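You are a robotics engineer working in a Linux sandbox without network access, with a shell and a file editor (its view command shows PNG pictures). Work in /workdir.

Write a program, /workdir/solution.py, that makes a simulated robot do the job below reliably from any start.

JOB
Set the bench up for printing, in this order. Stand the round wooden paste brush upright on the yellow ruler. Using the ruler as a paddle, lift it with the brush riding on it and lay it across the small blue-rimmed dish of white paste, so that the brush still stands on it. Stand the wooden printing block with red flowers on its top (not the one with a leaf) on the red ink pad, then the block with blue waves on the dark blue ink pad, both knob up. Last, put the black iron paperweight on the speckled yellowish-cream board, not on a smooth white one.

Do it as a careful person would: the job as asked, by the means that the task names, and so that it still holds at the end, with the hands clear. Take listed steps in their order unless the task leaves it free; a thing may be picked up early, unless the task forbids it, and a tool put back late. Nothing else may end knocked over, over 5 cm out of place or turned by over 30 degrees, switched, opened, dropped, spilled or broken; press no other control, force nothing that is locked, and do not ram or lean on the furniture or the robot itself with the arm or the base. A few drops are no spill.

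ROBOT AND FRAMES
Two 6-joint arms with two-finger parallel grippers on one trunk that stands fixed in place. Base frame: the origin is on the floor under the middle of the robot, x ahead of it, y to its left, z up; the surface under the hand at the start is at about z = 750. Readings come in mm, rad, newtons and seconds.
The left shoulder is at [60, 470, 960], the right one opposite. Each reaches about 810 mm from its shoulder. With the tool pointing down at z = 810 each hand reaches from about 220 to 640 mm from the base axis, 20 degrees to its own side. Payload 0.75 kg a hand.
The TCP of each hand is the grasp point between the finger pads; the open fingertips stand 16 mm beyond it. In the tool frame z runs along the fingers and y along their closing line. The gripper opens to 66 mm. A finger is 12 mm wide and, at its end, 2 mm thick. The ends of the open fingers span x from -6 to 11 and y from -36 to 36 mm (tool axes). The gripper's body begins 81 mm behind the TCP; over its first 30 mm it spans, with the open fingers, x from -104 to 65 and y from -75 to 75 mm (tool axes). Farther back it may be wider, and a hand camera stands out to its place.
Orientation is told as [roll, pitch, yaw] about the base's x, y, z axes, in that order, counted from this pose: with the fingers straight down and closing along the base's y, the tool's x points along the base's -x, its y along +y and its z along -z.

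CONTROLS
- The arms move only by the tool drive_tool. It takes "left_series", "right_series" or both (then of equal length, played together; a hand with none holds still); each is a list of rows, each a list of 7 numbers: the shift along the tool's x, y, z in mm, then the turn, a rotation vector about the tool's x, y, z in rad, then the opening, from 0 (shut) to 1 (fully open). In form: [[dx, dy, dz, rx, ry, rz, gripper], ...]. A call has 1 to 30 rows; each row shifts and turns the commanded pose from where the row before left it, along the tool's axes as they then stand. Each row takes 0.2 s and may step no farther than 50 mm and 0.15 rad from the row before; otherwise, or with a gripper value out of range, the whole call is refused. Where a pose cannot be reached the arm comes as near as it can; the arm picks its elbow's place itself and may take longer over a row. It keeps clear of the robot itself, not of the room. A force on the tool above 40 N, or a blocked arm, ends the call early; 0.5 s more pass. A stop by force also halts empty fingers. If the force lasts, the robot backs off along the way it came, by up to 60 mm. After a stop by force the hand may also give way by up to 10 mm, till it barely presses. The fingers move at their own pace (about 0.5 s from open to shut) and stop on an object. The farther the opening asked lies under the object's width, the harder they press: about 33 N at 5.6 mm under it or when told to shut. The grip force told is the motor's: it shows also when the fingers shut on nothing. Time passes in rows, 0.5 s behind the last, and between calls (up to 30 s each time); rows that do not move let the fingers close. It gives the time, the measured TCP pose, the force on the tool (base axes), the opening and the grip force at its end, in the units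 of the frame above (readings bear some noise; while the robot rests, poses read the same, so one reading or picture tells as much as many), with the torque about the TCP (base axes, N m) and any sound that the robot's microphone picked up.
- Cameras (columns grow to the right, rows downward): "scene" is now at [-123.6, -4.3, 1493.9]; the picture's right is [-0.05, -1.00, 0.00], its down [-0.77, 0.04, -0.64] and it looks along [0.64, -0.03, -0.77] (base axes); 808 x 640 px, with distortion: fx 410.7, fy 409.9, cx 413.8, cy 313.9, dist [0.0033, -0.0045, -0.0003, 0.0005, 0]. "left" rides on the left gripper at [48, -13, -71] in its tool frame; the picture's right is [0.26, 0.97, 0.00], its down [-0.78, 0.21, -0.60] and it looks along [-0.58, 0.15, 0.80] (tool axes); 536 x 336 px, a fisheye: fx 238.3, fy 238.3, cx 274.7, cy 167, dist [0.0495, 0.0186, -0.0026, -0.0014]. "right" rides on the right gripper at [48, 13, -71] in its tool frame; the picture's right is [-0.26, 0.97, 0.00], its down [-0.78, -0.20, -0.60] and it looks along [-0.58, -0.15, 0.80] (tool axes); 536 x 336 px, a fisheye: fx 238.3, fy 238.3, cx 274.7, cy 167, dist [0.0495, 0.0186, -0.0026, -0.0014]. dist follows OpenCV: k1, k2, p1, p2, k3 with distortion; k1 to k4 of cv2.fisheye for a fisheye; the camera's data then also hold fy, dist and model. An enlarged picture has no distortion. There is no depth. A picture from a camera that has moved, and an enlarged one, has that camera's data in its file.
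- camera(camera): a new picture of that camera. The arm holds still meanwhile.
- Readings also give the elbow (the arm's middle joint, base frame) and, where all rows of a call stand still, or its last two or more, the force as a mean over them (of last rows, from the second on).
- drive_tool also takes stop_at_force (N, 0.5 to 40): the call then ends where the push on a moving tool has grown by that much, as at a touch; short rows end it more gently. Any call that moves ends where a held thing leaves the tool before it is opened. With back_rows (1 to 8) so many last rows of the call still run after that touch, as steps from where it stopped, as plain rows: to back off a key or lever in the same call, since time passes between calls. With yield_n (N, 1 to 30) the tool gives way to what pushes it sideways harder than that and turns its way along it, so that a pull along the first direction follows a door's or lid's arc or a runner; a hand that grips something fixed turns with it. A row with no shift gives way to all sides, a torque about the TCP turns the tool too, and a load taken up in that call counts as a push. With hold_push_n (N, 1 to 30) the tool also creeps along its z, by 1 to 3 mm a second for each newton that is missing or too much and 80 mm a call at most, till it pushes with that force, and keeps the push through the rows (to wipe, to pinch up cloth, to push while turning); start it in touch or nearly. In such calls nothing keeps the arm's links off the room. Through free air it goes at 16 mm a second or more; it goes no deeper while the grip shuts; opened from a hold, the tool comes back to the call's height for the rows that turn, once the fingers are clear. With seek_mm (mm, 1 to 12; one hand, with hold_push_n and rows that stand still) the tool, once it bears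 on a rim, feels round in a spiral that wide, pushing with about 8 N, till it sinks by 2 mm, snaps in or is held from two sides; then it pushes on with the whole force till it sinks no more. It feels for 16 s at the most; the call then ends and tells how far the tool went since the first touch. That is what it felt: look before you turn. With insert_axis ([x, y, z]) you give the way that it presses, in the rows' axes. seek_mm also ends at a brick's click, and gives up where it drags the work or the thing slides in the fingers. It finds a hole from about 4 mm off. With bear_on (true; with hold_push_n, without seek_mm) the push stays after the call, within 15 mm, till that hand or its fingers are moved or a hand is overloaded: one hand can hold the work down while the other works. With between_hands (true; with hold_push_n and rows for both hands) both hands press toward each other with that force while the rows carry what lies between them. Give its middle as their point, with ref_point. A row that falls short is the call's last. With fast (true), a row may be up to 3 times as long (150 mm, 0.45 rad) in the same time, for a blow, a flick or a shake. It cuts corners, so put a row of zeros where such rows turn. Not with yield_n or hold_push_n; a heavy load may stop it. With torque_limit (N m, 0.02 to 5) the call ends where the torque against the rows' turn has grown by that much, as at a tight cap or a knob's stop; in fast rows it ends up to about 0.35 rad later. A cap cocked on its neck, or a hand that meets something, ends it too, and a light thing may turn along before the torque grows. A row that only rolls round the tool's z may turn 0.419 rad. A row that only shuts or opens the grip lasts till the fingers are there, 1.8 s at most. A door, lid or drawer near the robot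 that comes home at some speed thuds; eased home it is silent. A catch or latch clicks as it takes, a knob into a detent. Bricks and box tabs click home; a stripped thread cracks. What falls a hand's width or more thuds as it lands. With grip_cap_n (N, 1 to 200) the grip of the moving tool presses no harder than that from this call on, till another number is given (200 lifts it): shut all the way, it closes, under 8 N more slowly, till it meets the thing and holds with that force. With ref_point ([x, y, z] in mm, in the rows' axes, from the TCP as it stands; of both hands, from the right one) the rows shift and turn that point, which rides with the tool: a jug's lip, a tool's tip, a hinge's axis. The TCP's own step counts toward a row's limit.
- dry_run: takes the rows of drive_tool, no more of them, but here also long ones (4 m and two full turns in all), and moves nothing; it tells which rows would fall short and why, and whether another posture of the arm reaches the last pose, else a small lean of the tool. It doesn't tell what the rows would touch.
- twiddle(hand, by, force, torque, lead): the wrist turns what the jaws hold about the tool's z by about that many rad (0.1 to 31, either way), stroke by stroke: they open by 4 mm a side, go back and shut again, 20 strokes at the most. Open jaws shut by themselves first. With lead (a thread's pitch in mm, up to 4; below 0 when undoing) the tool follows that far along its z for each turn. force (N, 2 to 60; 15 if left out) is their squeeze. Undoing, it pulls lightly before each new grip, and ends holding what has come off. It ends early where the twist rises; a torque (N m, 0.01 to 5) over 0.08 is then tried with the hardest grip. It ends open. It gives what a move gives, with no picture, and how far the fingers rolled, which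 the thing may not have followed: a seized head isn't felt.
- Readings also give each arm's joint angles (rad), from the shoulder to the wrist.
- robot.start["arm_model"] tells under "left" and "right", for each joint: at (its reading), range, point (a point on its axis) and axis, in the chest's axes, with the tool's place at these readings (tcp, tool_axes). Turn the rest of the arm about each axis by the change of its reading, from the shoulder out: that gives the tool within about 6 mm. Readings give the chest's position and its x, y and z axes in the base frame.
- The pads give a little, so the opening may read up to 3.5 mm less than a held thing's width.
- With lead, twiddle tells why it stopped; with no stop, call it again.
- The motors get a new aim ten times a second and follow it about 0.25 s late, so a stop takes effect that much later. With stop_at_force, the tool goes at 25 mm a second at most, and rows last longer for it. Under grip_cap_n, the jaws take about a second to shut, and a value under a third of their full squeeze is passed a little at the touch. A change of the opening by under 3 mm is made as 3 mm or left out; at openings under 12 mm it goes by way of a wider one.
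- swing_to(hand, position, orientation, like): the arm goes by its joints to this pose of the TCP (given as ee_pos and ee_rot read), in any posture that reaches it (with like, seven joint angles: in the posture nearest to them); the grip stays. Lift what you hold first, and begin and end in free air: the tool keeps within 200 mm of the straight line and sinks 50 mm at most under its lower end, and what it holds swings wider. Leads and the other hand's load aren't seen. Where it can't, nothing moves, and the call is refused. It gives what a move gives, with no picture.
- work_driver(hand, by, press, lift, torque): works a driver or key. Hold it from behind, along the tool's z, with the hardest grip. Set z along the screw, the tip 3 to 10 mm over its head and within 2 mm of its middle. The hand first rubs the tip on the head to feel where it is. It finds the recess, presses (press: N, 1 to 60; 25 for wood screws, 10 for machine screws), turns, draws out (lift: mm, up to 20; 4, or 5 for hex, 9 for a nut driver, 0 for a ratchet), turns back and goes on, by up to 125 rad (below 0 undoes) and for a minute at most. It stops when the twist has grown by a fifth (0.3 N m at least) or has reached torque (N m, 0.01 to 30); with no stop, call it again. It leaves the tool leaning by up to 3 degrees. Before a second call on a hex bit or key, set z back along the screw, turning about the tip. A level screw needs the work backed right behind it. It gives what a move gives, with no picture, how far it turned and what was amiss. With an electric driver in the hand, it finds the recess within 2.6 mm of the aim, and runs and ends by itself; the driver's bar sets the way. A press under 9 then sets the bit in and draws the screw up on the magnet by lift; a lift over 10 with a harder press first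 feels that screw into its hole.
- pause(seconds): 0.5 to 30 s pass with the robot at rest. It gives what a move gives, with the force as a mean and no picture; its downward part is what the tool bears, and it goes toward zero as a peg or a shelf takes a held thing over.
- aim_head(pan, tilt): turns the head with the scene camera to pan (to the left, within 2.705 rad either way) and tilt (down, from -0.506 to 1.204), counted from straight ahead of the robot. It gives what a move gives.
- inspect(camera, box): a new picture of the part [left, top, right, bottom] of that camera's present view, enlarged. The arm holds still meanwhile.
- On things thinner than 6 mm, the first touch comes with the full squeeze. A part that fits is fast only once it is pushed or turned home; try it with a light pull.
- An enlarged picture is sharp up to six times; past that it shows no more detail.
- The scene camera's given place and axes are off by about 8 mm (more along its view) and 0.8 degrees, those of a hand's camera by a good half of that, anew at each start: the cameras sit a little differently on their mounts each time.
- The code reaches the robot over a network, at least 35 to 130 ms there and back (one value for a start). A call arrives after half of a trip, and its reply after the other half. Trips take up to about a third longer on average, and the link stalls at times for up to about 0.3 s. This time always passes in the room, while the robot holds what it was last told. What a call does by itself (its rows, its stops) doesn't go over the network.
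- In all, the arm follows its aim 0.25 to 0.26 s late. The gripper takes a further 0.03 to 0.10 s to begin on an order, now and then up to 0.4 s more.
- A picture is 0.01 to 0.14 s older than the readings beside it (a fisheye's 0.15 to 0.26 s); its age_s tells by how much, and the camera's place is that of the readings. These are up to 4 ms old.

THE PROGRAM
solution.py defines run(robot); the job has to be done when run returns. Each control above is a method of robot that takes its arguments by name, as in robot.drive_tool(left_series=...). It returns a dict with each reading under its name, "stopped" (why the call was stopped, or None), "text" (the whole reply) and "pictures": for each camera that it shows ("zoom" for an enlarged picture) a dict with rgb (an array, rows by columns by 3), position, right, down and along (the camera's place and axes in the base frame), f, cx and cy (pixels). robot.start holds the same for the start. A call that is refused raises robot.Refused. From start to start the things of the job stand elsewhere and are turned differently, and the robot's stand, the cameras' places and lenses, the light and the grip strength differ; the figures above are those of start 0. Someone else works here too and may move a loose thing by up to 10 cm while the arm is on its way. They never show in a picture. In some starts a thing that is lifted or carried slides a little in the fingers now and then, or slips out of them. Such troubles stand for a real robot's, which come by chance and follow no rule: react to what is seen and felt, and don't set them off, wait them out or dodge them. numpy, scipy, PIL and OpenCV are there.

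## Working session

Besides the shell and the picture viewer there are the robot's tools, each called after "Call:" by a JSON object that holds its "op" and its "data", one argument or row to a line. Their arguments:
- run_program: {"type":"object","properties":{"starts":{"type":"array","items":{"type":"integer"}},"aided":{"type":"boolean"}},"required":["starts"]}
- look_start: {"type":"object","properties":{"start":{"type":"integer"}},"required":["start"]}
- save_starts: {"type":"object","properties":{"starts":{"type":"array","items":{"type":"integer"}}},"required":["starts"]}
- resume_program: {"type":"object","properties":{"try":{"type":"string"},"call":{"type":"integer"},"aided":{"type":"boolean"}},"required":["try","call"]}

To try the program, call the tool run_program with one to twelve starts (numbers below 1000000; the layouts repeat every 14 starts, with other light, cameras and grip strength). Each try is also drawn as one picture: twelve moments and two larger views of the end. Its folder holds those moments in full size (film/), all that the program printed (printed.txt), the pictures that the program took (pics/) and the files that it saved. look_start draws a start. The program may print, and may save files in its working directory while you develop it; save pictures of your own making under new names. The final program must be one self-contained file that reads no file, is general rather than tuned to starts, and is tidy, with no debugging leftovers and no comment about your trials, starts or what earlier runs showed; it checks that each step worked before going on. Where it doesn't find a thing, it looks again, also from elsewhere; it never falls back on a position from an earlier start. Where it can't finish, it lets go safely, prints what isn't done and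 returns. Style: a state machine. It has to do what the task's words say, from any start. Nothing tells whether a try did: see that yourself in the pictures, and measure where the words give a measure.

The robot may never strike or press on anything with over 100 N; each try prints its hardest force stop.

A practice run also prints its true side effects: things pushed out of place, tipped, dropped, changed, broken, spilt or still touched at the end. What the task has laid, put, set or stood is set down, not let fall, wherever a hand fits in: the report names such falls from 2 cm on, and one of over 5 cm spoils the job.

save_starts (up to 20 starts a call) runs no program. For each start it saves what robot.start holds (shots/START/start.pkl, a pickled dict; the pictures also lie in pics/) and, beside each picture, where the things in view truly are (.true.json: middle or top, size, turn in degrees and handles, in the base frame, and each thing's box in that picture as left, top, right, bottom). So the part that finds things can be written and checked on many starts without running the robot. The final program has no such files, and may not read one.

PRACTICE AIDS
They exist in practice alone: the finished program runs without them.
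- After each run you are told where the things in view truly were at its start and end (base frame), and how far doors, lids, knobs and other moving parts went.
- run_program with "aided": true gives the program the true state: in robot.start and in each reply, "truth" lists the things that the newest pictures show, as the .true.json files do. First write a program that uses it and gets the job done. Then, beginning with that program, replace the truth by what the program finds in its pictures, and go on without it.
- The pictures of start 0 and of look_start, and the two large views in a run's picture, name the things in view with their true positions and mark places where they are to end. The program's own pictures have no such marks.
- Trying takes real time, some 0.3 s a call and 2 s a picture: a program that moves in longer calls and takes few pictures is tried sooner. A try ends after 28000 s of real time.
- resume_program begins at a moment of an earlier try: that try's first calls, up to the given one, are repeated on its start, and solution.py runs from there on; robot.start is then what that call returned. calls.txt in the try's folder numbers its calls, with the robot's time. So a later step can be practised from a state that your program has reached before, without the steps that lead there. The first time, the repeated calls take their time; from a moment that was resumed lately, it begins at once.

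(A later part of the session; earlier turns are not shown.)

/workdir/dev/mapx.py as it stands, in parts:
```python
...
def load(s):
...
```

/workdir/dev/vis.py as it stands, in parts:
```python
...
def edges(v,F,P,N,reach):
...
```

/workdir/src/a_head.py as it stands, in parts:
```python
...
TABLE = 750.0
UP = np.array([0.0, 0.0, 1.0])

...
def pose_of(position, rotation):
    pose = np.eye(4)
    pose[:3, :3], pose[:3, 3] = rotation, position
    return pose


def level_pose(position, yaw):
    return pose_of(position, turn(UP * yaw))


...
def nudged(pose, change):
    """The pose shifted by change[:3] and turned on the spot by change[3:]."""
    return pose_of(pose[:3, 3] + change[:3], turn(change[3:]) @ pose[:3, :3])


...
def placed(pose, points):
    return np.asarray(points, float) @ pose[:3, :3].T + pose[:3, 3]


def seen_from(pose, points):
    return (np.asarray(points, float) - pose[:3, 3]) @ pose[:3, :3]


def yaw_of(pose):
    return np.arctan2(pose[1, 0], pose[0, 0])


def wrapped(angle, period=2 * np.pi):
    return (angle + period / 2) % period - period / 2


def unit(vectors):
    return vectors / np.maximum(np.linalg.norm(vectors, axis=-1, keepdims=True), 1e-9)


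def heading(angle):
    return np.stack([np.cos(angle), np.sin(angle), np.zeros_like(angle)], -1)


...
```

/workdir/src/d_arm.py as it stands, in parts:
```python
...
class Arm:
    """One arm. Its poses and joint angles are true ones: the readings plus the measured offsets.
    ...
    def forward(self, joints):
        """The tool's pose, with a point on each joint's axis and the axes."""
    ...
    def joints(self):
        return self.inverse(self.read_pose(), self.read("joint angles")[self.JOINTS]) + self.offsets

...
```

View /workdir/v/a.png

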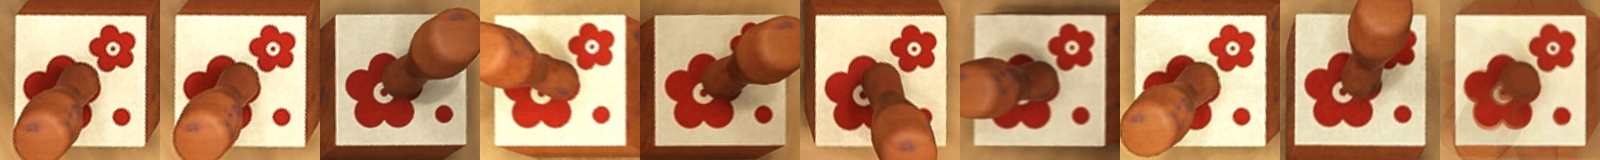

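```bash
cd /workdir; cat > src/b_things.py <<'E'

# -------------------------------------------------------------------- things

# Brightness, redness and blueness, as logarithms of the ratio to the bench's wood.
PALETTE = {
    "wood": (0.0, 0.0, 0.01), "shade": (-0.5, 0.02, -0.03), "stain": (-0.2, 0.2, 0.06),
    "amber": (-0.3, 0.12, -0.24), "brown": (-0.6, 0.39, -0.17), "red": (-1.0, 0.9, 0.17),
    "yellow": (0.3, -0.17, -0.36), "cream": (0.4, -0.23, 0.21), "white": (0.42, -0.25, 0.41),
    "wave": (-0.12, -0.27, 0.43), "blue": (-0.45, -0.32, 0.58), "navy": (-0.95, -0.31, 0.83),
    "dark": (-0.9, -0.11, 0.29), "green": (-0.45, -0.85, 0.1), "unseen": (9.0, 9.0, 9.0),
}


def colours(names):
    """A table that tells for each label whether it is one of these colours."""
    return np.isin(list(PALETTE), names.split())


def box(half_x, half_y, z, step=9.0):
    """Points along a level rectangle, and their outward normals."""
    points, normals = [], []
    for sign in (1, -1):
        for x in np.linspace(4 - half_x, half_x - 4, int(2 * half_x / step) + 1):
            points.append([x, sign * half_y, z])
            normals.append([0, sign, 0])
        for y in np.linspace(4 - half_y, half_y - 4, int(2 * half_y / step) + 1):
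            points.append([sign * half_x, y, z])
            normals.append([sign, 0, 0])
    return np.array([points, normals], float)


def arc(radius, z, first=-np.pi, last=np.pi, count=24):
    """Points along a level arc, and their outward normals."""
    normals = heading(first + (last - first) * (np.arange(count) + 0.5) / count)
    return np.array([normals * radius + UP * z, normals])


def lattice(xs, ys, zs):
    return np.array(list(itertools.product(xs, ys, zs)), float)


def patch(half_x, half_y, z, count_x=7, count_y=7):
    return lattice(np.linspace(-half_x, half_x, count_x), np.linspace(-half_y, half_y, count_y), [z])


def slab(half_x, half_y, top):
    return patch(half_x, half_y, top, int(half_x / 5) + 2, int(half_y / 5) + 2)


def drum(radius, top):
    return np.vstack([arc(radius, top)[0], arc(radius / 2, top, count=8)[0]])


@dataclass(eq=False)
class Thing:
    """A thing of the job. Its origin is the middle of its foot; a round one's x faces the viewer."""

    name: str
    period: float           # the turn after which it looks the same; 0 for a round thing
    face: str               # the colours inside its outline
    contrast: tuple         # weights of red, green and blue that make that face stand out
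    outline: np.ndarray     # points and normals
    marks: list             # (colours, points, weight): what it looks like; the face comes first
    parts: list             # the tops of its convex parts, the one at its foot first
    seat: float = 0.0       # the height at which another thing stands on it
    grip: tuple = ()        # height and width at which it is taken
    pose: np.ndarray = None
    change: np.ndarray = field(default_factory=lambda: np.zeros(6))

    @property
    def position(self):
        return self.pose[:3, 3]

    def pose_in(self, view):
        pose = nudged(self.pose, self.change)
        if self.period:
            return pose
        return level_pose(pose[:3, 3], np.arctan2(*(view.pose[:3, 3] - pose[:3, 3])[1::-1]))

    def covers(self, points, margin=0.0):
        """Whether the points lie over its foot, widened by the margin."""
        local, half = seen_from(self.pose, points)[..., :2], self.parts[0][:, :2].max(0) + margin
        if self.period:
            return (np.abs(local) < half).all(-1)
        return np.linalg.norm(local, axis=-1) < half[0]


def flat_marks(face, half_x, half_y, z, counts=(7, 7)):
    return [(face, patch(half_x - 4, half_y - 4, z, *counts), 1.0),
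            (face, box(half_x + 6, half_y + 6, z, 16)[0], -1.0)]


def ink_pad(name, face, contrast):
    return Thing(name, np.pi / 2, face, contrast, box(48.3, 48.3, 16, 11), flat_marks(face, 48, 48, 16),
                 [slab(54, 54, 18)], seat=18)


def printing_block(name, period, face, contrast, marks):
    marks += [(face, box(39, 39, 24, 12)[0], -0.6), ("brown", patch(6, 6, 63, 3, 3), 0.3)]
    return Thing(name, period, face, contrast, box(32.6, 32.6, 23.6, 8), marks,
                 [slab(33, 33, 24), drum(15, 73)], grip=(62, 30))


def known_things():
    """The things of the job, each after those that it can stand on."""
    white, blue = (0, 0, 1), (-1, 0, 1)
    flowers = np.vstack([arc(13, 24, count=10)[0] + [-9, 7, 0], arc(7, 24, count=8)[0] + [16.5, -16, 0],
                         arc(1.5, 24, count=4)[0] + [21, 18, 0]])
    bristles = np.vstack([arc(21, z, -1.2, 1.2, 9)[0] for z in (5, 11, 17)])
    handle = np.vstack([arc(20, 32, -1, 1, 6)[0], lattice([8], [-6, 6], [55, 65, 75])])
    ferrule_edge = arc(20, 25, -1.1, 1.1, 10) * [[[1]], [[-1]]]
    return [
        Thing("dish", 0, "white", white, arc(46.1, 22, count=36),
              [("white", drum(40, 22), 0.8), ("blue wave navy", arc(48.2, 22)[0], 0.2),
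               ("white", arc(55, 22)[0], -1.0)], [drum(50, 22)], seat=22),
        ink_pad("red pad", "red", (0.7, -1.4, 0.35)),
        ink_pad("blue pad", "navy", blue),
        Thing("cream board", np.pi, "cream white", white, box(58.2, 65.7, 2, 13),
              [("cream", patch(54, 61, 2), 1.0), ("cream white", box(65, 73, 2, 16)[0], -0.5)],
              [slab(60.5, 68, 2)], seat=2),
        Thing("ruler", np.pi, "yellow", (-1.3, 2.6, -1.3), box(156, 17.15, 2.3, 9),
              flat_marks("yellow", 156, 17, 2.3, (32, 3)), [slab(156, 17, 3)], seat=3, grip=(16, 34)),
        printing_block("flower block", 2 * np.pi, "cream white", white,
                       [("cream white", box(30, 30, 24, 8)[0], 0.6), ("red", flowers, 0.4)]),
        printing_block("wave block", np.pi / 2, "wave blue", blue, [("wave blue", patch(28, 28, 24), 1.0)]),
        Thing("paperweight", 0, "dark", (-0.7, 0, 0),
              np.hstack([arc(28, 1, -1.5, 1.5, 14), arc(28, 11, 1.7, 2.7, 5), arc(28, 11, -2.7, -1.7, 5)]),
              [("dark", drum(24, 7), 1.0), ("dark", arc(38, 7)[0], -0.8)],
              [drum(28, 20), drum(11, 40)], grip=(33, 21)),
        Thing("brush", 0, "dark", (-0.7, 0, 0), np.hstack([arc(22, 0, -1.5, 1.5, 16), ferrule_edge]),
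              [("dark", bristles, 0.75), ("amber", handle, 0.25), ("dark", handle, -0.5),
               ("dark", arc(29, 0, -1.8, 1.8, 12)[0], -0.7)],
              [drum(22, 40), drum(13, 94)], grip=(72, 25)),
    ]

E
cat > src/c_vision.py <<'E'

# -------------------------------------------------------------------- seeing

def camera_pose(picture):
    axes = np.transpose([picture["right"], picture["down"], picture["along"]])
    return pose_of(picture["position"], Rotation.from_matrix(axes).as_matrix())


@dataclass(eq=False)
class Camera:
    """A camera with its measured errors: those of its mount, and the bloom of edges in pixels."""

    name: str
    arm: object = None
    mount: np.ndarray = field(default_factory=lambda: np.zeros(6))
    bloom: np.ndarray = field(default_factory=lambda: np.zeros(1))


class View:
    """A fisheye or an enlarged picture, with the place of its camera and a colour for each pixel."""

    def __init__(self, camera, picture):
        self.camera, self.told = camera, camera_pose(picture)
        self.rgb = picture["rgb"].astype(np.float32)
        self.focal = np.array([picture["f"], picture.get("fy", picture["f"])])
        self.centre = np.array([picture["cx"], picture["cy"]])
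        self.fisheye = picture["dist"] if picture.get("model") == "fisheye" else None
        self.joints = camera.arm.joints() - camera.arm.offsets if camera.arm else None
        self.slack = np.zeros(6)
        self.update()
        self.labels = self.sort_colours()

    def update(self):
        """Place the camera by the errors as they are known now; slack is this picture's own."""
        arm, error = self.camera.arm, self.camera.mount + self.slack
        told = arm.forward(self.joints + arm.offsets)[0] @ arm.lens if arm else self.told
        self.pose = told @ nudged(np.eye(4), error)

    def project(self, points):
        local = seen_from(self.pose, points)
        if self.fisheye is None:
            return local[..., :2] / np.maximum(local[..., 2:], 1.0) * self.focal + self.centre
        off = np.maximum(np.linalg.norm(local[..., :2], axis=-1, keepdims=True), 1e-9)
        angle = np.minimum(np.arctan2(off, local[..., 2:]), 1.45)
        bent = angle * np.polyval([*self.fisheye[::-1], 1], angle ** 2)
        return local[..., :2] * bent / off * self.focal + self.centre

    def sort_colours(self):
        distance = (self.pose[2, 3] - TABLE) / max(0.5, -self.pose[2, 2])
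        smooth = cv2.GaussianBlur(self.rgb, (0, 0), 1.1 * self.focal[0] / distance) + 8
        red, green, blue = np.moveaxis(np.log(smooth), -1, 0)
        tone = np.dstack([green, red - green, blue - green])
        bench = self.read(tone, self.project(BENCH[::3, ::3]), np.nan).reshape(-1, 3)
        wooden = (bench[:, 1] > 0.11) & (bench[:, 1] < 0.5) & (bench[:, 2] < -0.22)
        tone -= np.median(bench[wooden], axis=0) if wooden.any() else 0
        weights = np.array([0.16, 1, 1], np.float32)
        distances = [(tone - np.float32(colour)) ** 2 @ weights for colour in PALETTE.values()]
        return np.argmin(distances, axis=0).astype(np.uint8)

    @staticmethod
    def read(image, pixels, outside):
        column, row = np.moveaxis(np.rint(pixels).astype(int), -1, 0)
        inside = (column >= 0) & (column < image.shape[1]) & (row >= 0) & (row < image.shape[0])
        values = image[row * inside, column * inside]
        values[~inside] = outside
        return values

    def labels_at(self, points):
        return self.read(self.labels, self.project(points), len(PALETTE) - 1)

    def hide(self, points):
        """Mark as unseen what lies behind a convex body."""
        hull = cv2.convexHull(np.rint(self.project(points)).astype(np.int32))
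        cv2.fillConvexPoly(self.labels, hull, len(PALETTE) - 1)


def hidden_by(thing):
    """The labels that tell nothing about a thing. The robot is dark, and it may be in the way."""
    return colours("unseen" if thing.face == "dark" else "unseen dark")


def likeness(thing, view, places):
    """How much the picture looks like the thing at each place (x, y, z, yaw); about 1 at the best."""
    yaw = places[:, 3] if thing.period else np.arctan2(*(view.pose[:3, 3] - places[:, :3]).T[1::-1])
    ahead, left = heading(yaw)[:, None], heading(yaw + np.pi / 2)[:, None]
    score, hidden = np.zeros(len(places)), hidden_by(thing)
    for names, points, weight in thing.marks:
        x, y, z = points.T[:, None, :, None]
        labels = view.labels_at(places[:, None, :3] + x * ahead + y * left + z * UP)
        seen = np.maximum((~hidden[labels]).sum(1), 0.5 * len(points))
        score += weight * colours(names)[labels].sum(1) / seen
    return score


def search(thing, view, spots, height_at):
    """The pose in which the thing fits the picture best, starting from these spots, and how well."""
    def with_heights(places):
        places[:, 2] = height_at(places[:, :3])
        return places

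    names, face, _ = thing.marks[0]
    places = with_heights(np.c_[spots, np.zeros(len(spots))])
    probes = places[:, None, :3] + face[::len(face) // 16] * [min(1, 45 / face[:, 0].max()), 1, 1]
    places = places[colours(names)[view.labels_at(probes)].mean(1) > 0.08]
    if not len(places):
        return None, 0.0
    turn_step = 9 / thing.parts[0][:, 0].max()
    yaws = np.arange(0, thing.period, turn_step) if thing.period else [0.0]
    batches = [places + [0, 0, 0, yaw] for yaw in yaws]
    steps = np.insert(lattice([-1, 0, 1], [-1, 0, 1], [-1, 0, 1] if thing.period else [0]), 2, 0, axis=1)
    for size in (4.0, 4.0, 2.0, 1.0, 0.0):
        scores = np.concatenate([likeness(thing, view, batch) for batch in batches])
        best = np.vstack(batches)[np.argsort(-scores)[:20]]
        batches = [with_heights(place + steps * size * [1, 1, 0, turn_step / 8]) for place in best]
    return level_pose(best[0, :3], best[0, 3]), scores.max()


class Sighting:
    """The edges of a thing in a picture, sought within reach pixels of where they are expected."""

    def __init__(self, view, thing, reach):
        self.view, self.thing, self.reach = view, thing, reach
        pose = thing.pose_in(view)
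        points, normals = placed(pose, thing.outline[0]), thing.outline[1] @ pose[:3, :3].T
        pixels = view.project(points)
        along = unit(view.project(points + np.cross(pose[:3, 2], normals)) - pixels)
        across = along[:, ::-1] * [1, -1]
        across *= np.sign(((view.project(points + normals) - pixels) * across).sum(1, keepdims=True))
        steps = np.arange(-reach - 2, reach + 2.01, 0.5)
        grid = (pixels[:, None, None] + across[:, None, None] * steps[:, None, None]
                + along[:, None, None] * np.arange(-2, 3)[:, None]).astype(np.float32)
        samples = cv2.remap(view.rgb, grid.reshape(len(points), -1, 2), None, cv2.INTER_LINEAR,
                            borderMode=cv2.BORDER_REPLICATE)
        profiles = (samples.reshape(len(points), -1, 5, 3) @ np.array(thing.contrast, float)).mean(2)
        slopes = -ndimage.gaussian_filter1d(profiles, 1.6, axis=1, order=1)[:, 4:-4]
        peak = slopes.argmax(1).clip(1, slopes.shape[1] - 2)
        before, top, after = (slopes[np.arange(len(peak)), peak + k] for k in (-1, 0, 1))
        between = np.clip((before - after) / np.minimum(before - 2 * top + after, -1e-9) / 2, -1, 1)
        found = pixels + across * (steps[4 + peak] + between / 2)[:, None]
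        inner, outer = (view.read(view.labels, view.project(points + normals * mm) + found - pixels,
                                  len(PALETTE) - 1) for mm in (-3, 7))
        good = colours(thing.face)[inner] & ~colours("unseen dark")[outer] & (top > 1.2)
        self.points, self.pixels, self.across = thing.outline[0][good], found[good], across[good]

    def misses(self):
        expected = self.view.project(placed(self.thing.pose_in(self.view), self.points))
        return ((expected - self.pixels) * self.across).sum(1) + self.view.camera.bloom

    def share(self, within=1.5):
        """The part of the outline that was found where it is expected."""
        return (np.abs(self.misses()) < within).sum() / len(self.thing.outline[0])


def adjust(sightings, unknowns, rounds=3):
    """Robust least squares on the edges. The unknowns are (array, spread) and change in place."""
    free = [(array, k, spread) for array, spreads in unknowns for k, spread in enumerate(spreads) if spread]
    views = list({id(s.view): s.view for s in sightings}.values())

    def misses():
        for view in views:
            view.update()
        return np.concatenate([s.misses() / max(0.5, s.reach / 5) for s in sightings])

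    for _ in range(rounds):
        now, columns = misses(), []
        for array, k, spread in free:
            array[k] += spread * 1e-3
            columns.append((misses() - now) * 1e3)
            array[k] -= spread * 1e-3
        weighted = np.array(columns) * 0.3 / (1 + now ** 2)
        prior = np.array([array[k] / spread for array, k, spread in free])
        step = np.linalg.solve(weighted @ np.transpose(columns) + np.eye(len(free)), weighted @ now + prior)
        for (array, k, spread), amount in zip(free, step):
            array[k] -= amount * spread
    misses()


def level_freedom(thing, spread):
    return thing.change, [spread, spread, 0, 0, 0, spread / 100 if thing.period else 0]


def accept_change(thing):
    thing.pose = nudged(thing.pose, thing.change)
    thing.change[:] = 0


def refine(thing, view):
    """Fit the thing's place to its edges. Tells the part of its outline that then fits."""
    scale = view.focal[0] / np.linalg.norm(thing.position - view.pose[:3, 3])
    for reach in (6 * scale, 3 * scale, 1.5 * scale):
        sighting = Sighting(view, thing, np.ceil(max(reach, 2)))
        adjust([sighting], [level_freedom(thing, 10)])
    accept_change(thing)
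    return sighting.share(max(1.0, scale))


def register(view, things):
    """Find a hand picture's own error from the things in it."""
    near = [thing for thing in things if np.linalg.norm(thing.position - view.pose[:3, 3]) < 450]
    pivot, best = np.array([0, 0, -100.0]), (-np.inf, view.slack)
    tests = []
    for thing in near:
        pose = thing.pose_in(view)
        tests += [(colours(thing.face), placed(pose, thing.outline[0] + thing.outline[1] * mm), sign)
                  for mm, sign in ((-6, 1), (6, -1))]
    start = view.pose
    for angles in lattice(*[np.arange(-0.15, 0.151, 0.025)] * 3):
        slack = np.r_[np.cross(pivot, angles), angles]
        view.pose = start @ nudged(np.eye(4), slack)
        score = sum(sign * face[view.labels_at(points)].sum() for face, points, sign in tests)
        best = max(best, (score, slack), key=lambda pair: pair[0])
    view.slack[:] = best[1]
    view.update()
    for reach in (10, 6, 4, 3):
        sightings = [Sighting(view, thing, reach) for thing in near]
        adjust(sightings, [(view.slack, [30] * 3 + [0.15] * 3)])
    return [sighting for sighting in sightings if sighting.share() > 0.2]

E
sed -i 's/^UP = np.array(\[0.0, 0.0, 1.0\])/UP = np.array([0.0, 0.0, 1.0])\nCELL = 4.0\nBENCH = np.stack(np.meshgrid(np.arange(140, 800, CELL), np.arange(-680, 680, CELL), [TABLE],\n                             indexing="ij"), -1)[:, :, 0]/' src/a_head.py
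cat > dev/lib.py <<'E'
import glob,pickle,time,sys
exec(compile(''.join(open(f).read() for f in sorted(glob.glob('/workdir/src/*.py'))),'src','exec'))
np.set_printoptions(precision=2,suppress=True,linewidth=200)
def unpack(p):
    q=dict(p); q['rgb']=cv2.imdecode(np.frombuffer(p['jpg'],np.uint8),1)[...,::-1].copy(); return q
TN={'dish':'dish of rice paste','red pad':'red pigment pad','blue pad':'indigo pigment pad','cream board':'rough cream art board','ruler':'ruler','flower block':'plum printing block','wave block':'wave printing block','paperweight':'iron paperweight','brush':'round paste brush'}
def true_pose(truth,name):
    t=[t for t in truth if t['name']==TN[name]]
    if not t: return None
    t=t[0]; return level_pose([*t['centre'][:2],t['foot_top_z'][0]],np.radians(t['yaw']))
LC=np.array([(200,160,100),(120,95,60),(210,130,110),(255,150,0),(130,50,10),(255,0,0),(255,255,0),(240,255,170),(255,255,255),(0,255,255),(0,120,255),(0,0,160),(30,30,30),(0,160,0),(255,0,255)],np.uint8)
S7=(15,16,18,19,20,22,23,24,25,26,27)
E
cat > dev/t5.py <<'E'
from lib import *
cal=pickle.load(open('cal007.pkl','rb')); E={}; ims=[]
for s in S7:
    log=pickle.load(open(f'/workdir/runs/007_start{s}/log.pkl','rb'))
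    cam=Camera('scene'); R=camera_pose(log['tiles'][0])[:3,:3]; cam.mount[:]=np.r_[cal[s][:3]@R,cal[s][3:]@R]
    V=[View(cam,unpack(t)) for t in log['tiles']]
    if s in(18,19): ims.append(np.hstack([LC[v.labels][:560:2,::2] for v in V]))
    t0=time.time(); line=''
    for th in known_things():
        T=true_pose(log['truth'],th.name); spots=BENCH[15:140:2,::2].reshape(-1,3)
        res=[search(th,v,spots,lambda p:TABLE)+(v,) for v in V]
        far=spots[np.linalg.norm(spots-T[:3,3],axis=1)>(200 if th.name=='ruler' else 90)]
        other=max(search(th,v,far,lambda p:TABLE)[1] for v in V)
        k=np.argmin([np.abs(v.project(T[:3,3])[0]-404) for v in V])
        th.pose,sc,v=res[k]; e0=np.linalg.norm(th.position-T[:3,3]); sh=refine(th,v)
        E.setdefault(th.name,[]).append([sc,other,e0,sh,*(th.position-T[:3,3])[:2],np.degrees(wrapped(yaw_of(th.pose)-yaw_of(T),th.period)) if th.period else 0])
    print(s,round(time.time()-t0,1),end='; ')
print()
for n,e in E.items():
    e=np.array(e); print(f'{n:13s} score',e[:,0].min().round(2),e[:,0].max().round(2),'other',e[:,1].max().round(2),'e0',e[:,2].max().round(1),'share',e[:,3].min().round(2),'mean',e[:,4:].mean(0),'max',np.abs(e[:,4:]).max(0))
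cv2.imwrite('../v/a.png',np.vstack(ims)[...,::-1])
E
cd dev; python t5.py
```

```text
15 4.9; 16 4.8; 18 4.3; 19 4.7; 20 4.6; 22 4.5; 23 3.9; 24 4.4; 25 4.1; 26 4.4; 27 4.1; 
dish          score 1.0 1.0 other 0.6 e0 2.2 share 0.89 mean [0.33 0.02 0.  ] max [0.51 0.12 0.  ]
red pad       score 1.0 1.0 other 0.24 e0 2.8 share 1.0 mean [-0.2   0.07  0.11] max [0.4  0.29 0.49]
blue pad      score 0.98 1.0 other 0.16 e0 5.0 share 0.61 mean [-0.18  0.16  0.19] max [0.64 0.28 0.43]
cream board   score 0.63 1.0 other 0.65 e0 4.5 share 0.92 mean [0.21 0.27 0.07] max [0.4  0.48 0.46]
ruler         score 0.96 1.0 other 0.31 e0 3.2 share 0.69 mean [-0.39 -0.1   0.07] max [0.58 0.17 0.58]
flower block  score 0.88 1.03 other 0.71 e0 2.2 share 0.81 mean [ 0.03 -0.12  0.08] max [0.21 0.3  0.49]
wave block    score 0.67 1.06 other 0.81 e0 353.4 share 0.14 mean [ 42.67 -78.16   0.04] max [195.13 323.52  27.54]
paperweight   score 0.64 0.94 other 0.75 e0 741.2 share 0.17 mean [ 41.73 -52.93   0.  ] max [466.5  578.98   0.  ]
brush         score 0.38 1.0 other 0.54 e0 612.8 share 0.04 mean [ 32.33 -89.66   0.  ] max [313.97 549.23   0.  ]
```

View /workdir/v/a.png

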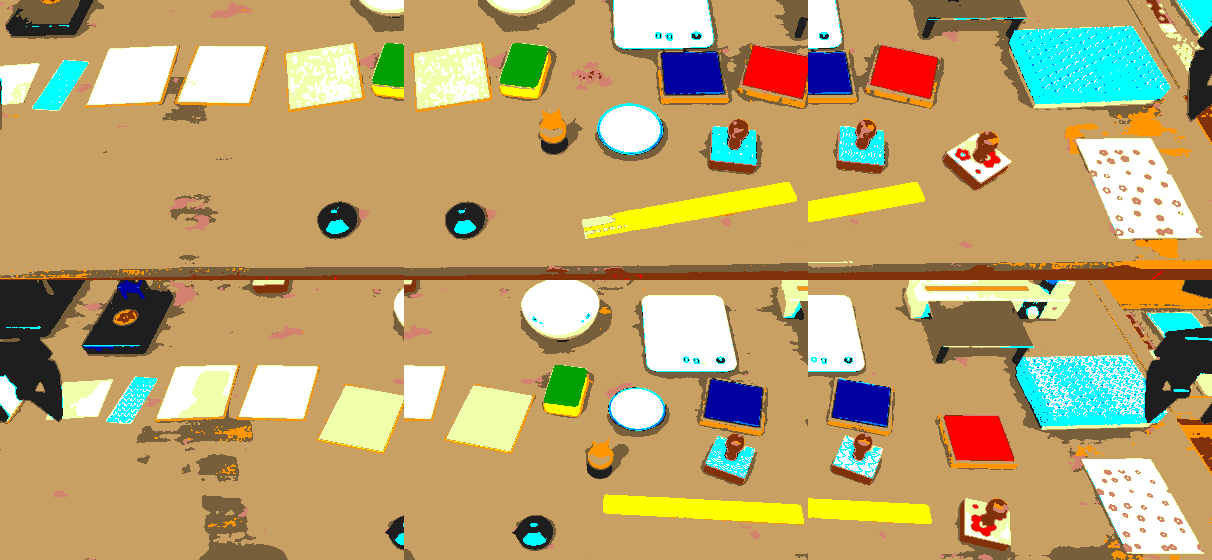

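```bash
cd /workdir/dev; cat > t6.py <<'E'
from lib import *
cal=pickle.load(open('cal007.pkl','rb')); E={}; ims=[]
for s in S7:
    log=pickle.load(open(f'/workdir/runs/007_start{s}/log.pkl','rb'))
    cam=Camera('scene'); R=camera_pose(log['tiles'][0])[:3,:3]; cam.mount[:]=np.r_[cal[s][:3]@R,cal[s][3:]@R]
    V=[View(cam,unpack(t)) for t in log['tiles']]
    out=[]
    for t in log['truth']:
        if 'art board' in t['name']:
            T=level_pose([*t['centre'][:2],752],np.radians(t['yaw'])); v=V[0]
            uv=v.project(placed(T,patch(50,56,0,101,113))).reshape(101,113,2).astype(np.float32)
            if uv.min()<0 or uv[...,0].max()>807: continue
            im=cv2.remap(v.rgb,uv,None,1); y=np.log((im[...,2]+8)/(im[...,1]+8))
            bp=cv2.GaussianBlur(y,(0,0),1.2)-cv2.GaussianBlur(y,(0,0),4)
            out.append((t['name'][:5],round(float(np.median(np.abs(bp)))*1000,1)))
    print(s,out)
    col=[]
    for n in('brush','paperweight','wave block'):
        T=true_pose(log['truth'],n); v=min(V,key=lambda v:abs(v.project(T[:3,3])[0]-404)); u,w=v.project(T[:3,3]+UP*35).astype(int)
        for im in(v.rgb.astype(np.uint8),LC[v.labels]): col.append(np.pad(im,((80,80),(80,80),(0,0)))[w+10:w+150,u+20:u+140])
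    ims.append(np.vstack(col))
cv2.imwrite('../v/a.png',np.hstack(ims)[...,::-1])
E
python t6.py
```

```text
15 [('rough', 12.4), ('blank', 2.2), ('blank', 2.0)]
16 [('rough', 9.2), ('blank', 0.7), ('blank', 1.1)]
18 [('rough', 13.5), ('blank', 2.5), ('blank', 2.9)]
19 [('rough', 10.8), ('blank', 2.6), ('blank', 1.3)]
20 [('rough', 10.7), ('blank', 1.9), ('blank', 1.4)]
22 [('rough', 9.8), ('blank', 1.8), ('blank', 1.5)]
23 [('rough', 13.3), ('blank', 1.4), ('blank', 3.4)]
24 [('rough', 10.6), ('blank', 1.8), ('blank', 2.3)]
25 [('rough', 11.1), ('blank', 2.0), ('blank', 1.6)]
26 [('rough', 9.4), ('blank', 1.2), ('blank', 1.8)]
27 [('rough', 13.1), ('blank', 2.0), ('blank', 2.5)]
```

View /workdir/v/a.png

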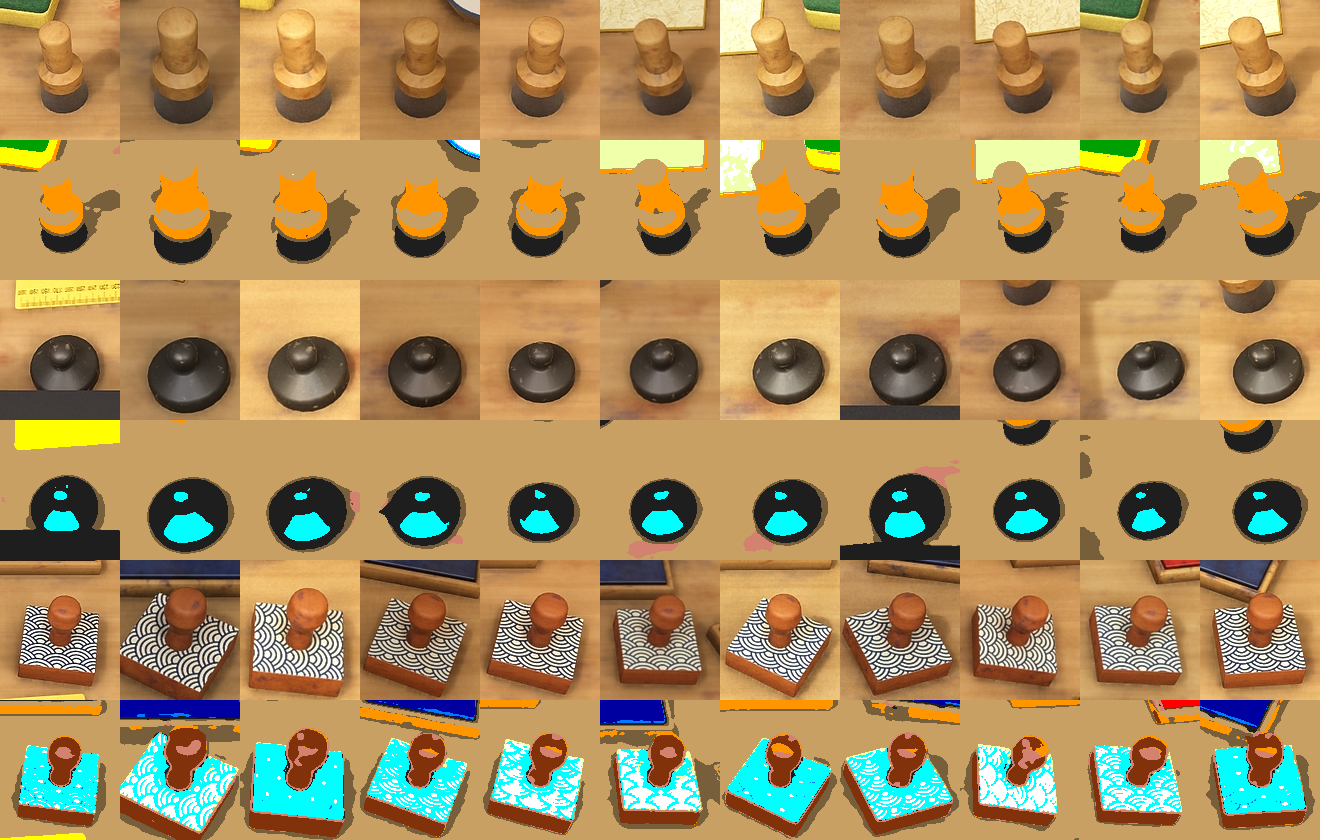

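```bash
cd /workdir; python - <<'E'
import re
p='src/b_things.py'; s=open(p).read()
s=s.replace('''    "wave": (-0.12, -0.27, 0.43), "blue": (-0.45, -0.32, 0.58), "navy": (-0.95, -0.31, 0.83),
    "dark": (-0.9, -0.11, 0.29), "green": (-0.45, -0.85, 0.1), "unseen": (9.0, 9.0, 9.0),''','''    "wave": (0.03, -0.25, 0.41), "blue": (-0.42, -0.32, 0.57), "navy": (-0.95, -0.31, 0.83),
    "grey": (-0.38, -0.16, 0.35), "dark": (-0.95, -0.11, 0.29), "green": (-0.45, -0.85, 0.1),
    "unseen": (9.0, 9.0, 9.0),''')
s=s.replace('''    marks += [(face, box(39, 39, 24, 12)[0], -0.6), ("brown", patch(6, 6, 63, 3, 3), 0.3)]''','''    marks += [(face, box(39, 39, 24, 12)[0], -0.6), ("brown", patch(6, 6, 58, 3, 3), 0.3),
              ("brown", box(33, 33, 12, 12)[0], 0.4)]''')
s=s.replace('''[("cream white", box(30, 30, 24, 8)[0], 0.6), ("red", flowers, 0.4)]),''','''[("cream white", box(30, 30, 24, 8)[0], 0.4), ("red", flowers, 0.4)]),''')
s=s.replace('''printing_block("wave block", np.pi / 2, "wave blue", blue, [("wave blue", patch(28, 28, 24), 1.0)]),''','''printing_block("wave block", np.pi / 2, "wave blue grey", blue,
                       [("wave blue grey", patch(28, 28, 24), 0.8)]),''')
s=s.replace('''[("cream", patch(54, 61, 2), 1.0), ("cream white", box(65, 73, 2, 16)[0], -0.5)],''','''[("cream white", patch(54, 61, 2), 0.5), ("cream", patch(54, 61, 2), 0.5),
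               ("cream white", box(65, 73, 2, 16)[0], -0.5)],''')
s=s.replace('Thing("paperweight", 0, "dark",','Thing("paperweight", 0, "dark grey",').replace('[("dark", drum(24, 7), 1.0), ("dark", arc(38, 7)[0], -0.8)]','[("dark grey", drum(24, 7), 0.7), ("dark", arc(24, 7)[0], 0.3), ("dark grey", arc(38, 7)[0], -0.8)]')
s=s.replace('Thing("brush", 0, "dark",','Thing("brush", 0, "dark grey",').replace('[("dark", bristles, 0.75), ("amber", handle, 0.25), ("dark", handle, -0.5),\n               ("dark", arc','[("dark grey", bristles, 0.65), ("amber", handle, 0.35), ("dark grey", handle, -0.5),\n               ("dark grey", arc')
open(p,'w').write(s)
p='src/c_vision.py'; s=open(p).read()
s=s.replace('1.1 * self.focal[0] / distance','1.4 * self.focal[0] / distance')
s=s.replace('"unseen" if thing.face == "dark" else','"unseen" if "dark" in thing.face else')
s=s.replace('''    for size in (4.0, 4.0, 2.0, 1.0, 0.0):
        scores = np.concatenate([likeness(thing, view, batch) for batch in batches])
        best = np.vstack(batches)[np.argsort(-scores)[:20]]
''','''    for size, kept in ((4.0, 100), (3.0, 30), (2.0, 10), (1.0, 10), (0.0, 1)):
        scores = np.concatenate([likeness(thing, view, batch) for batch in batches])
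        best = np.vstack(batches)[np.argsort(-scores)[:kept]]
''')
s=s.replace('''class Sighting:''','''def speckled(thing, view):
    """Whether the yellowness of the thing's top varies over a few millimetres."""
    pixels = view.project(placed(thing.pose, patch(50, 56, thing.seat, 101, 113))).reshape(101, 113, 2)
    top = np.log(cv2.remap(view.rgb, pixels.astype(np.float32), None, cv2.INTER_LINEAR) + 8)
    fine, coarse = (cv2.GaussianBlur(top[..., 2] - top[..., 1], (0, 0), width) for width in (1.2, 4))
    return np.median(np.abs(fine - coarse)) > 0.0055


class Sighting:''')
open(p,'w').write(s)
E
cd dev; python t5.py
```

```text
15 7.5; 16 7.9; 18 7.3; 19 7.8; 20 7.6; 22 7.8; 23 6.9; 24 7.2; 25 7.9; 26 7.4; 27 7.0; 
dish          score 0.98 1.0 other 0.6 e0 0.0 share 0.89 mean [0.33 0.02 0.  ] max [0.51 0.12 0.  ]
red pad       score 1.0 1.0 other 0.2 e0 2.2 share 0.97 mean [-0.17  0.06  0.09] max [0.31 0.2  0.49]
blue pad      score 1.0 1.0 other 0.16 e0 5.1 share 0.53 mean [-0.12  0.17  0.17] max [0.67 0.28 0.54]
cream board   score 0.81 1.0 other 0.85 e0 4.2 share 0.92 mean [0.21 0.27 0.07] max [0.4  0.48 0.46]
ruler         score 0.96 1.0 other 0.29 e0 4.5 share 0.69 mean [-0.39 -0.1   0.07] max [0.58 0.17 0.58]
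flower block  score 0.89 1.11 other 0.63 e0 2.0 share 0.81 mean [ 0.03 -0.12  0.08] max [0.21 0.3  0.46]
wave block    score 0.86 1.12 other 0.66 e0 5.4 share 0.33 mean [ 0.13 -0.06  0.17] max [0.42 0.15 0.56]
paperweight   score 0.73 0.98 other 0.78 e0 3.6 share 0.62 mean [-0.77 -0.3   0.  ] max [1.21 0.52 0.  ]
brush         score 0.21 1.0 other 0.42 e0 522.6 share 0.08 mean [-13.36 -15.26   0.  ] max [276.  443.7   0. ]
```

```bash
cd /workdir; python - <<'E'
p='src/c_vision.py'; s=open(p).read()
old=s[s.index('def likeness'):s.index('def search')]
new='''def labels_for(thing, view, places, points):
    """The colours at the thing's points, were it at each of the places (x, y, z, yaw)."""
    yaw = places[:, 3] if thing.period else np.arctan2(*(view.pose[:3, 3] - places[:, :3]).T[1::-1])
    ahead, left = heading(yaw)[:, None], heading(yaw + np.pi / 2)[:, None]
    x, y, z = points.T[:, None, :, None]
    return view.labels_at(places[:, None, :3] + x * ahead + y * left + z * UP)


def likeness(thing, view, places):
    """How much the picture looks like the thing at each place; about 1 at the best."""
    score, hidden = np.zeros(len(places)), hidden_by(thing)
    for names, points, weight in thing.marks:
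        labels = labels_for(thing, view, places, points)
        seen = np.maximum((~hidden[labels]).sum(1), 0.5 * len(points))
        score += weight * colours(names)[labels].sum(1) / seen
    return score


'''
s=s.replace(old,new)
s=s.replace('''    probes = places[:, None, :3] + face[::len(face) // 16] * [min(1, 45 / face[:, 0].max()), 1, 1]
    places = places[colours(names)[view.labels_at(probes)].mean(1) > 0.08]
''','''    probes = face[::len(face) // 16] * [min(1, 45 / face[:, 0].max()), 1, 1]
    places = places[colours(names)[labels_for(thing, view, places, probes)].mean(1) > 0.08]
''')
open(p,'w').write(s)
E
cd dev; python t5.py | tail -2; cat > t7.py <<'E'
from lib import *
class R: pass
def setup(s):
    log=pickle.load(open(f'/workdir/runs/007_start{s}/log.pkl','rb'))
    r=R(); r.start=dict(log['start']); r.start['pictures']=log['pics']
    arms={k:Arm(r,k) for k in('left','right')}; cams={k:Camera(k,a) for k,a in arms.items()}; scene=Camera('scene')
    V=[View(scene,unpack(t)) for t in log['tiles']]; H=[]
    for h in log['hands']:
        a=arms[h['side']]; a.joints=lambda q=h['q']:q; H.append(View(cams[h['side']],unpack(h['pic'])))
    return log,arms,cams,scene,V,H
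OFFSET_SPREAD=[.03,.015,.015,.06,.03,.06]
def calibrate(things,arms,cams,scene,V,H):
    seen=[]
    for v in H: seen+=register(v,things)
    for v in H: v.slack[:]=0
    unknowns=[(scene.mount,[8,8,12,.01,.01,.01]),(scene.bloom,[.5])]+[level_freedom(t,30) for t in things]
    for k in arms: unknowns+=[(arms[k].offsets,OFFSET_SPREAD),(cams[k].mount,[5]*3+[.008]*3),(cams[k].bloom,[.5])]
    seen+=[Sighting(t.view,t,4) for t in things]
    for soft in(100,20,5):
        for s in seen: s.reach=soft
        adjust(seen,unknowns,2)
    unknowns+=[(v.slack,[.7]*3+[.003]*3) for v in H[:0]]
    for reach in(4,3):
        seen=[Sighting(s.view,s.thing,reach) for s in seen]; adjust(seen,unknowns,2)
    for t in things: accept_change(t)
    return seen
if __name__=='__main__':
  out={}
  for s in map(int,sys.argv[1:]) if sys.argv[1:] else S7:
    log,arms,cams,scene,V,H=setup(s); things=known_things(); t0=time.time()
    for th in things:
        T=true_pose(log['truth'],th.name); spots=BENCH[::2,::2].reshape(-1,3); spots=spots[np.linalg.norm(spots-T[:3,3],axis=1)<60]
        th.view=min(V,key=lambda v:np.abs(v.project(T[:3,3])[0]-404)); th.pose,_=search(th,th.view,spots,lambda p:TABLE); refine(th,th.view)
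    e0=np.array([t.position-true_pose(log['truth'],t.name)[:3,3] for t in things])[:,:2]
    seen=calibrate(things,arms,cams,scene,V,H)
    e=np.array([t.position-true_pose(log['truth'],t.name)[:3,3] for t in things])[:,:2]
    hs=[x for x in seen if x.view.camera.arm]; m=np.concatenate([x.misses() for x in hs])
    print(s,'t',round(time.time()-t0),'e0',np.abs(e0).max(0),'e mean',e.mean(0),'max',np.abs(e).max(0),'n',len(hs),'views',sum(any(x.view is v for x in hs) for v in H),'med',np.median(np.abs(m)).round(2),'inl',np.mean(np.abs(m)<1.5).round(2),[(a.offsets*1000).round() for a in arms.values()])
    out[s]=dict(scene=scene.mount,**{k:(arms[k].offsets,cams[k].mount) for k in arms})
    if len(sys.argv)==2:
        ims=[]
        for v in H[::2]:
            im=v.rgb.astype(np.uint8)
            for x in hs:
                if x.view is v:
                    for p,k in zip(x.pixels,np.abs(x.misses())<1.5): cv2.circle(im,tuple(np.round(p).astype(int).tolist()),1,(0,255,0) if k else (255,0,255),-1)
            ims.append(im)
        ims.append(LC[H[0].labels])
        cv2.imwrite('../v/a.png',np.vstack([np.hstack(ims[i:i+3]) for i in(0,3,6)])[...,::-1])
  if not sys.argv[1:]: pickle.dump(out,open('full007.pkl','wb'))
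E
python t7.py; python t7.py 16
```

```text
paperweight   score 0.73 0.98 other 0.78 e0 3.6 share 0.62 mean [-0.77 -0.3   0.  ] max [1.21 0.52 0.  ]
brush         score 1.0 1.0 other 0.42 e0 2.8 share 0.92 mean [0.44 0.06 0.  ] max [0.64 0.26 0.  ]
15 t 26 e0 [10.71 22.26] e mean [-5.18  3.43] max [6.67 4.42] n 63 views 16 med 0.19 inl 1.0 [array([ -2.,   4.,  -3., -15.,  41., -50.]), array([-18.,  -2.,  -3.,  67.,  21.,  12.])]
16 t 26 e0 [ 6.2  12.55] e mean [1.05 1.06] max [2.79 2.67] n 58 views 16 med 0.22 inl 0.99 [array([-25.,   0.,  -1.,  61.,   7.,  17.]), array([ -4.,   3.,  -8.,  27.,  -2., -24.])]
18 t 23 e0 [5.18 6.9 ] e mean [-3.03  5.34] max [6.68 7.13] n 33 views 16 med 0.2 inl 0.97 [array([ -2.,   8.,   1., -17.,  26.,   1.]), array([ 1.,  2., -3., 31., -5., 30.])]
19 t 27 e0 [20.22 10.12] e mean [ 1.69 -3.84] max [5.88 5.34] n 56 views 16 med 0.19 inl 1.0 [array([ -1.,   1.,  -5.,  33., -35., -19.]), array([-14.,  -4.,   6.,   8.,   7.,  40.])]
20 t 25 e0 [5.34 8.06] e mean [6.24 2.94] max [7.97 4.06] n 49 views 16 med 0.29 inl 0.99 [array([ -5.,   1.,   7.,  -2., -33.,  -1.]), array([-11.,  -5.,   1.,  49., -39.,  36.])]
22 t 24 e0 [21.5  12.59] e mean [-1.99 -0.92] max [3.83 2.07] n 46 views 16 med 0.19 inl 0.99 [array([  2.,  -5.,   5.,   6.,  -4., -23.]), array([ -8.,  -0.,   2.,  14.,  14., -49.])]
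23 t 24 e0 [16.    6.21] e mean [2.46 1.81] max [3.55 2.72] n 32 views 16 med 0.22 inl 0.98 [array([ -4.,  -2.,  -2.,  -4.,   9., -35.]), array([-15.,  -3.,  -4.,  52.,  -6.,  31.])]
24 t 25 e0 [ 7.69 15.03] e mean [-0.41  1.07] max [2.19 1.72] n 48 views 16 med 0.24 inl 0.99 [array([  9.,  -5.,   5., -25.,  -5.,  -5.]), array([-23.,  -2.,   7.,  65., -12., -44.])]
25 t 23 e0 [4.01 8.63] e mean [-5.02  1.82] max [7.64 3.34] n 43 views 16 med 0.19 inl 1.0 [array([-26.,  -3.,   9.,  57.,  34.,   5.]), array([ 8., -0.,  3., -4.,  2., 12.])]
26 t 22 e0 [ 9.24 18.49] e mean [ 4.49 -1.03] max [5.27 1.6 ] n 34 views 16 med 0.22 inl 1.0 [array([-7., -7.,  0., 12., -9.,  6.]), array([ 13.,   5., -13., -44.,  -1.,  95.])]
27 t 24 e0 [8.64 5.13] e mean [1.   1.34] max [2.86 3.1 ] n 46 views 16 med 0.24 inl 0.99 [array([  5.,   2.,  -1., -33.,   7.,  16.]), array([ 33.,   5.,  -3., -82., -20., -49.])]
16 t 25 e0 [ 6.2  12.55] e mean [1.05 1.06] max [2.79 2.67] n 58 views 16 med 0.22 inl 0.99 [array([-25.,   0.,  -1.,  61.,   7.,  17.]), array([ -4.,   3.,  -8.,  27.,  -2., -24.])]
```

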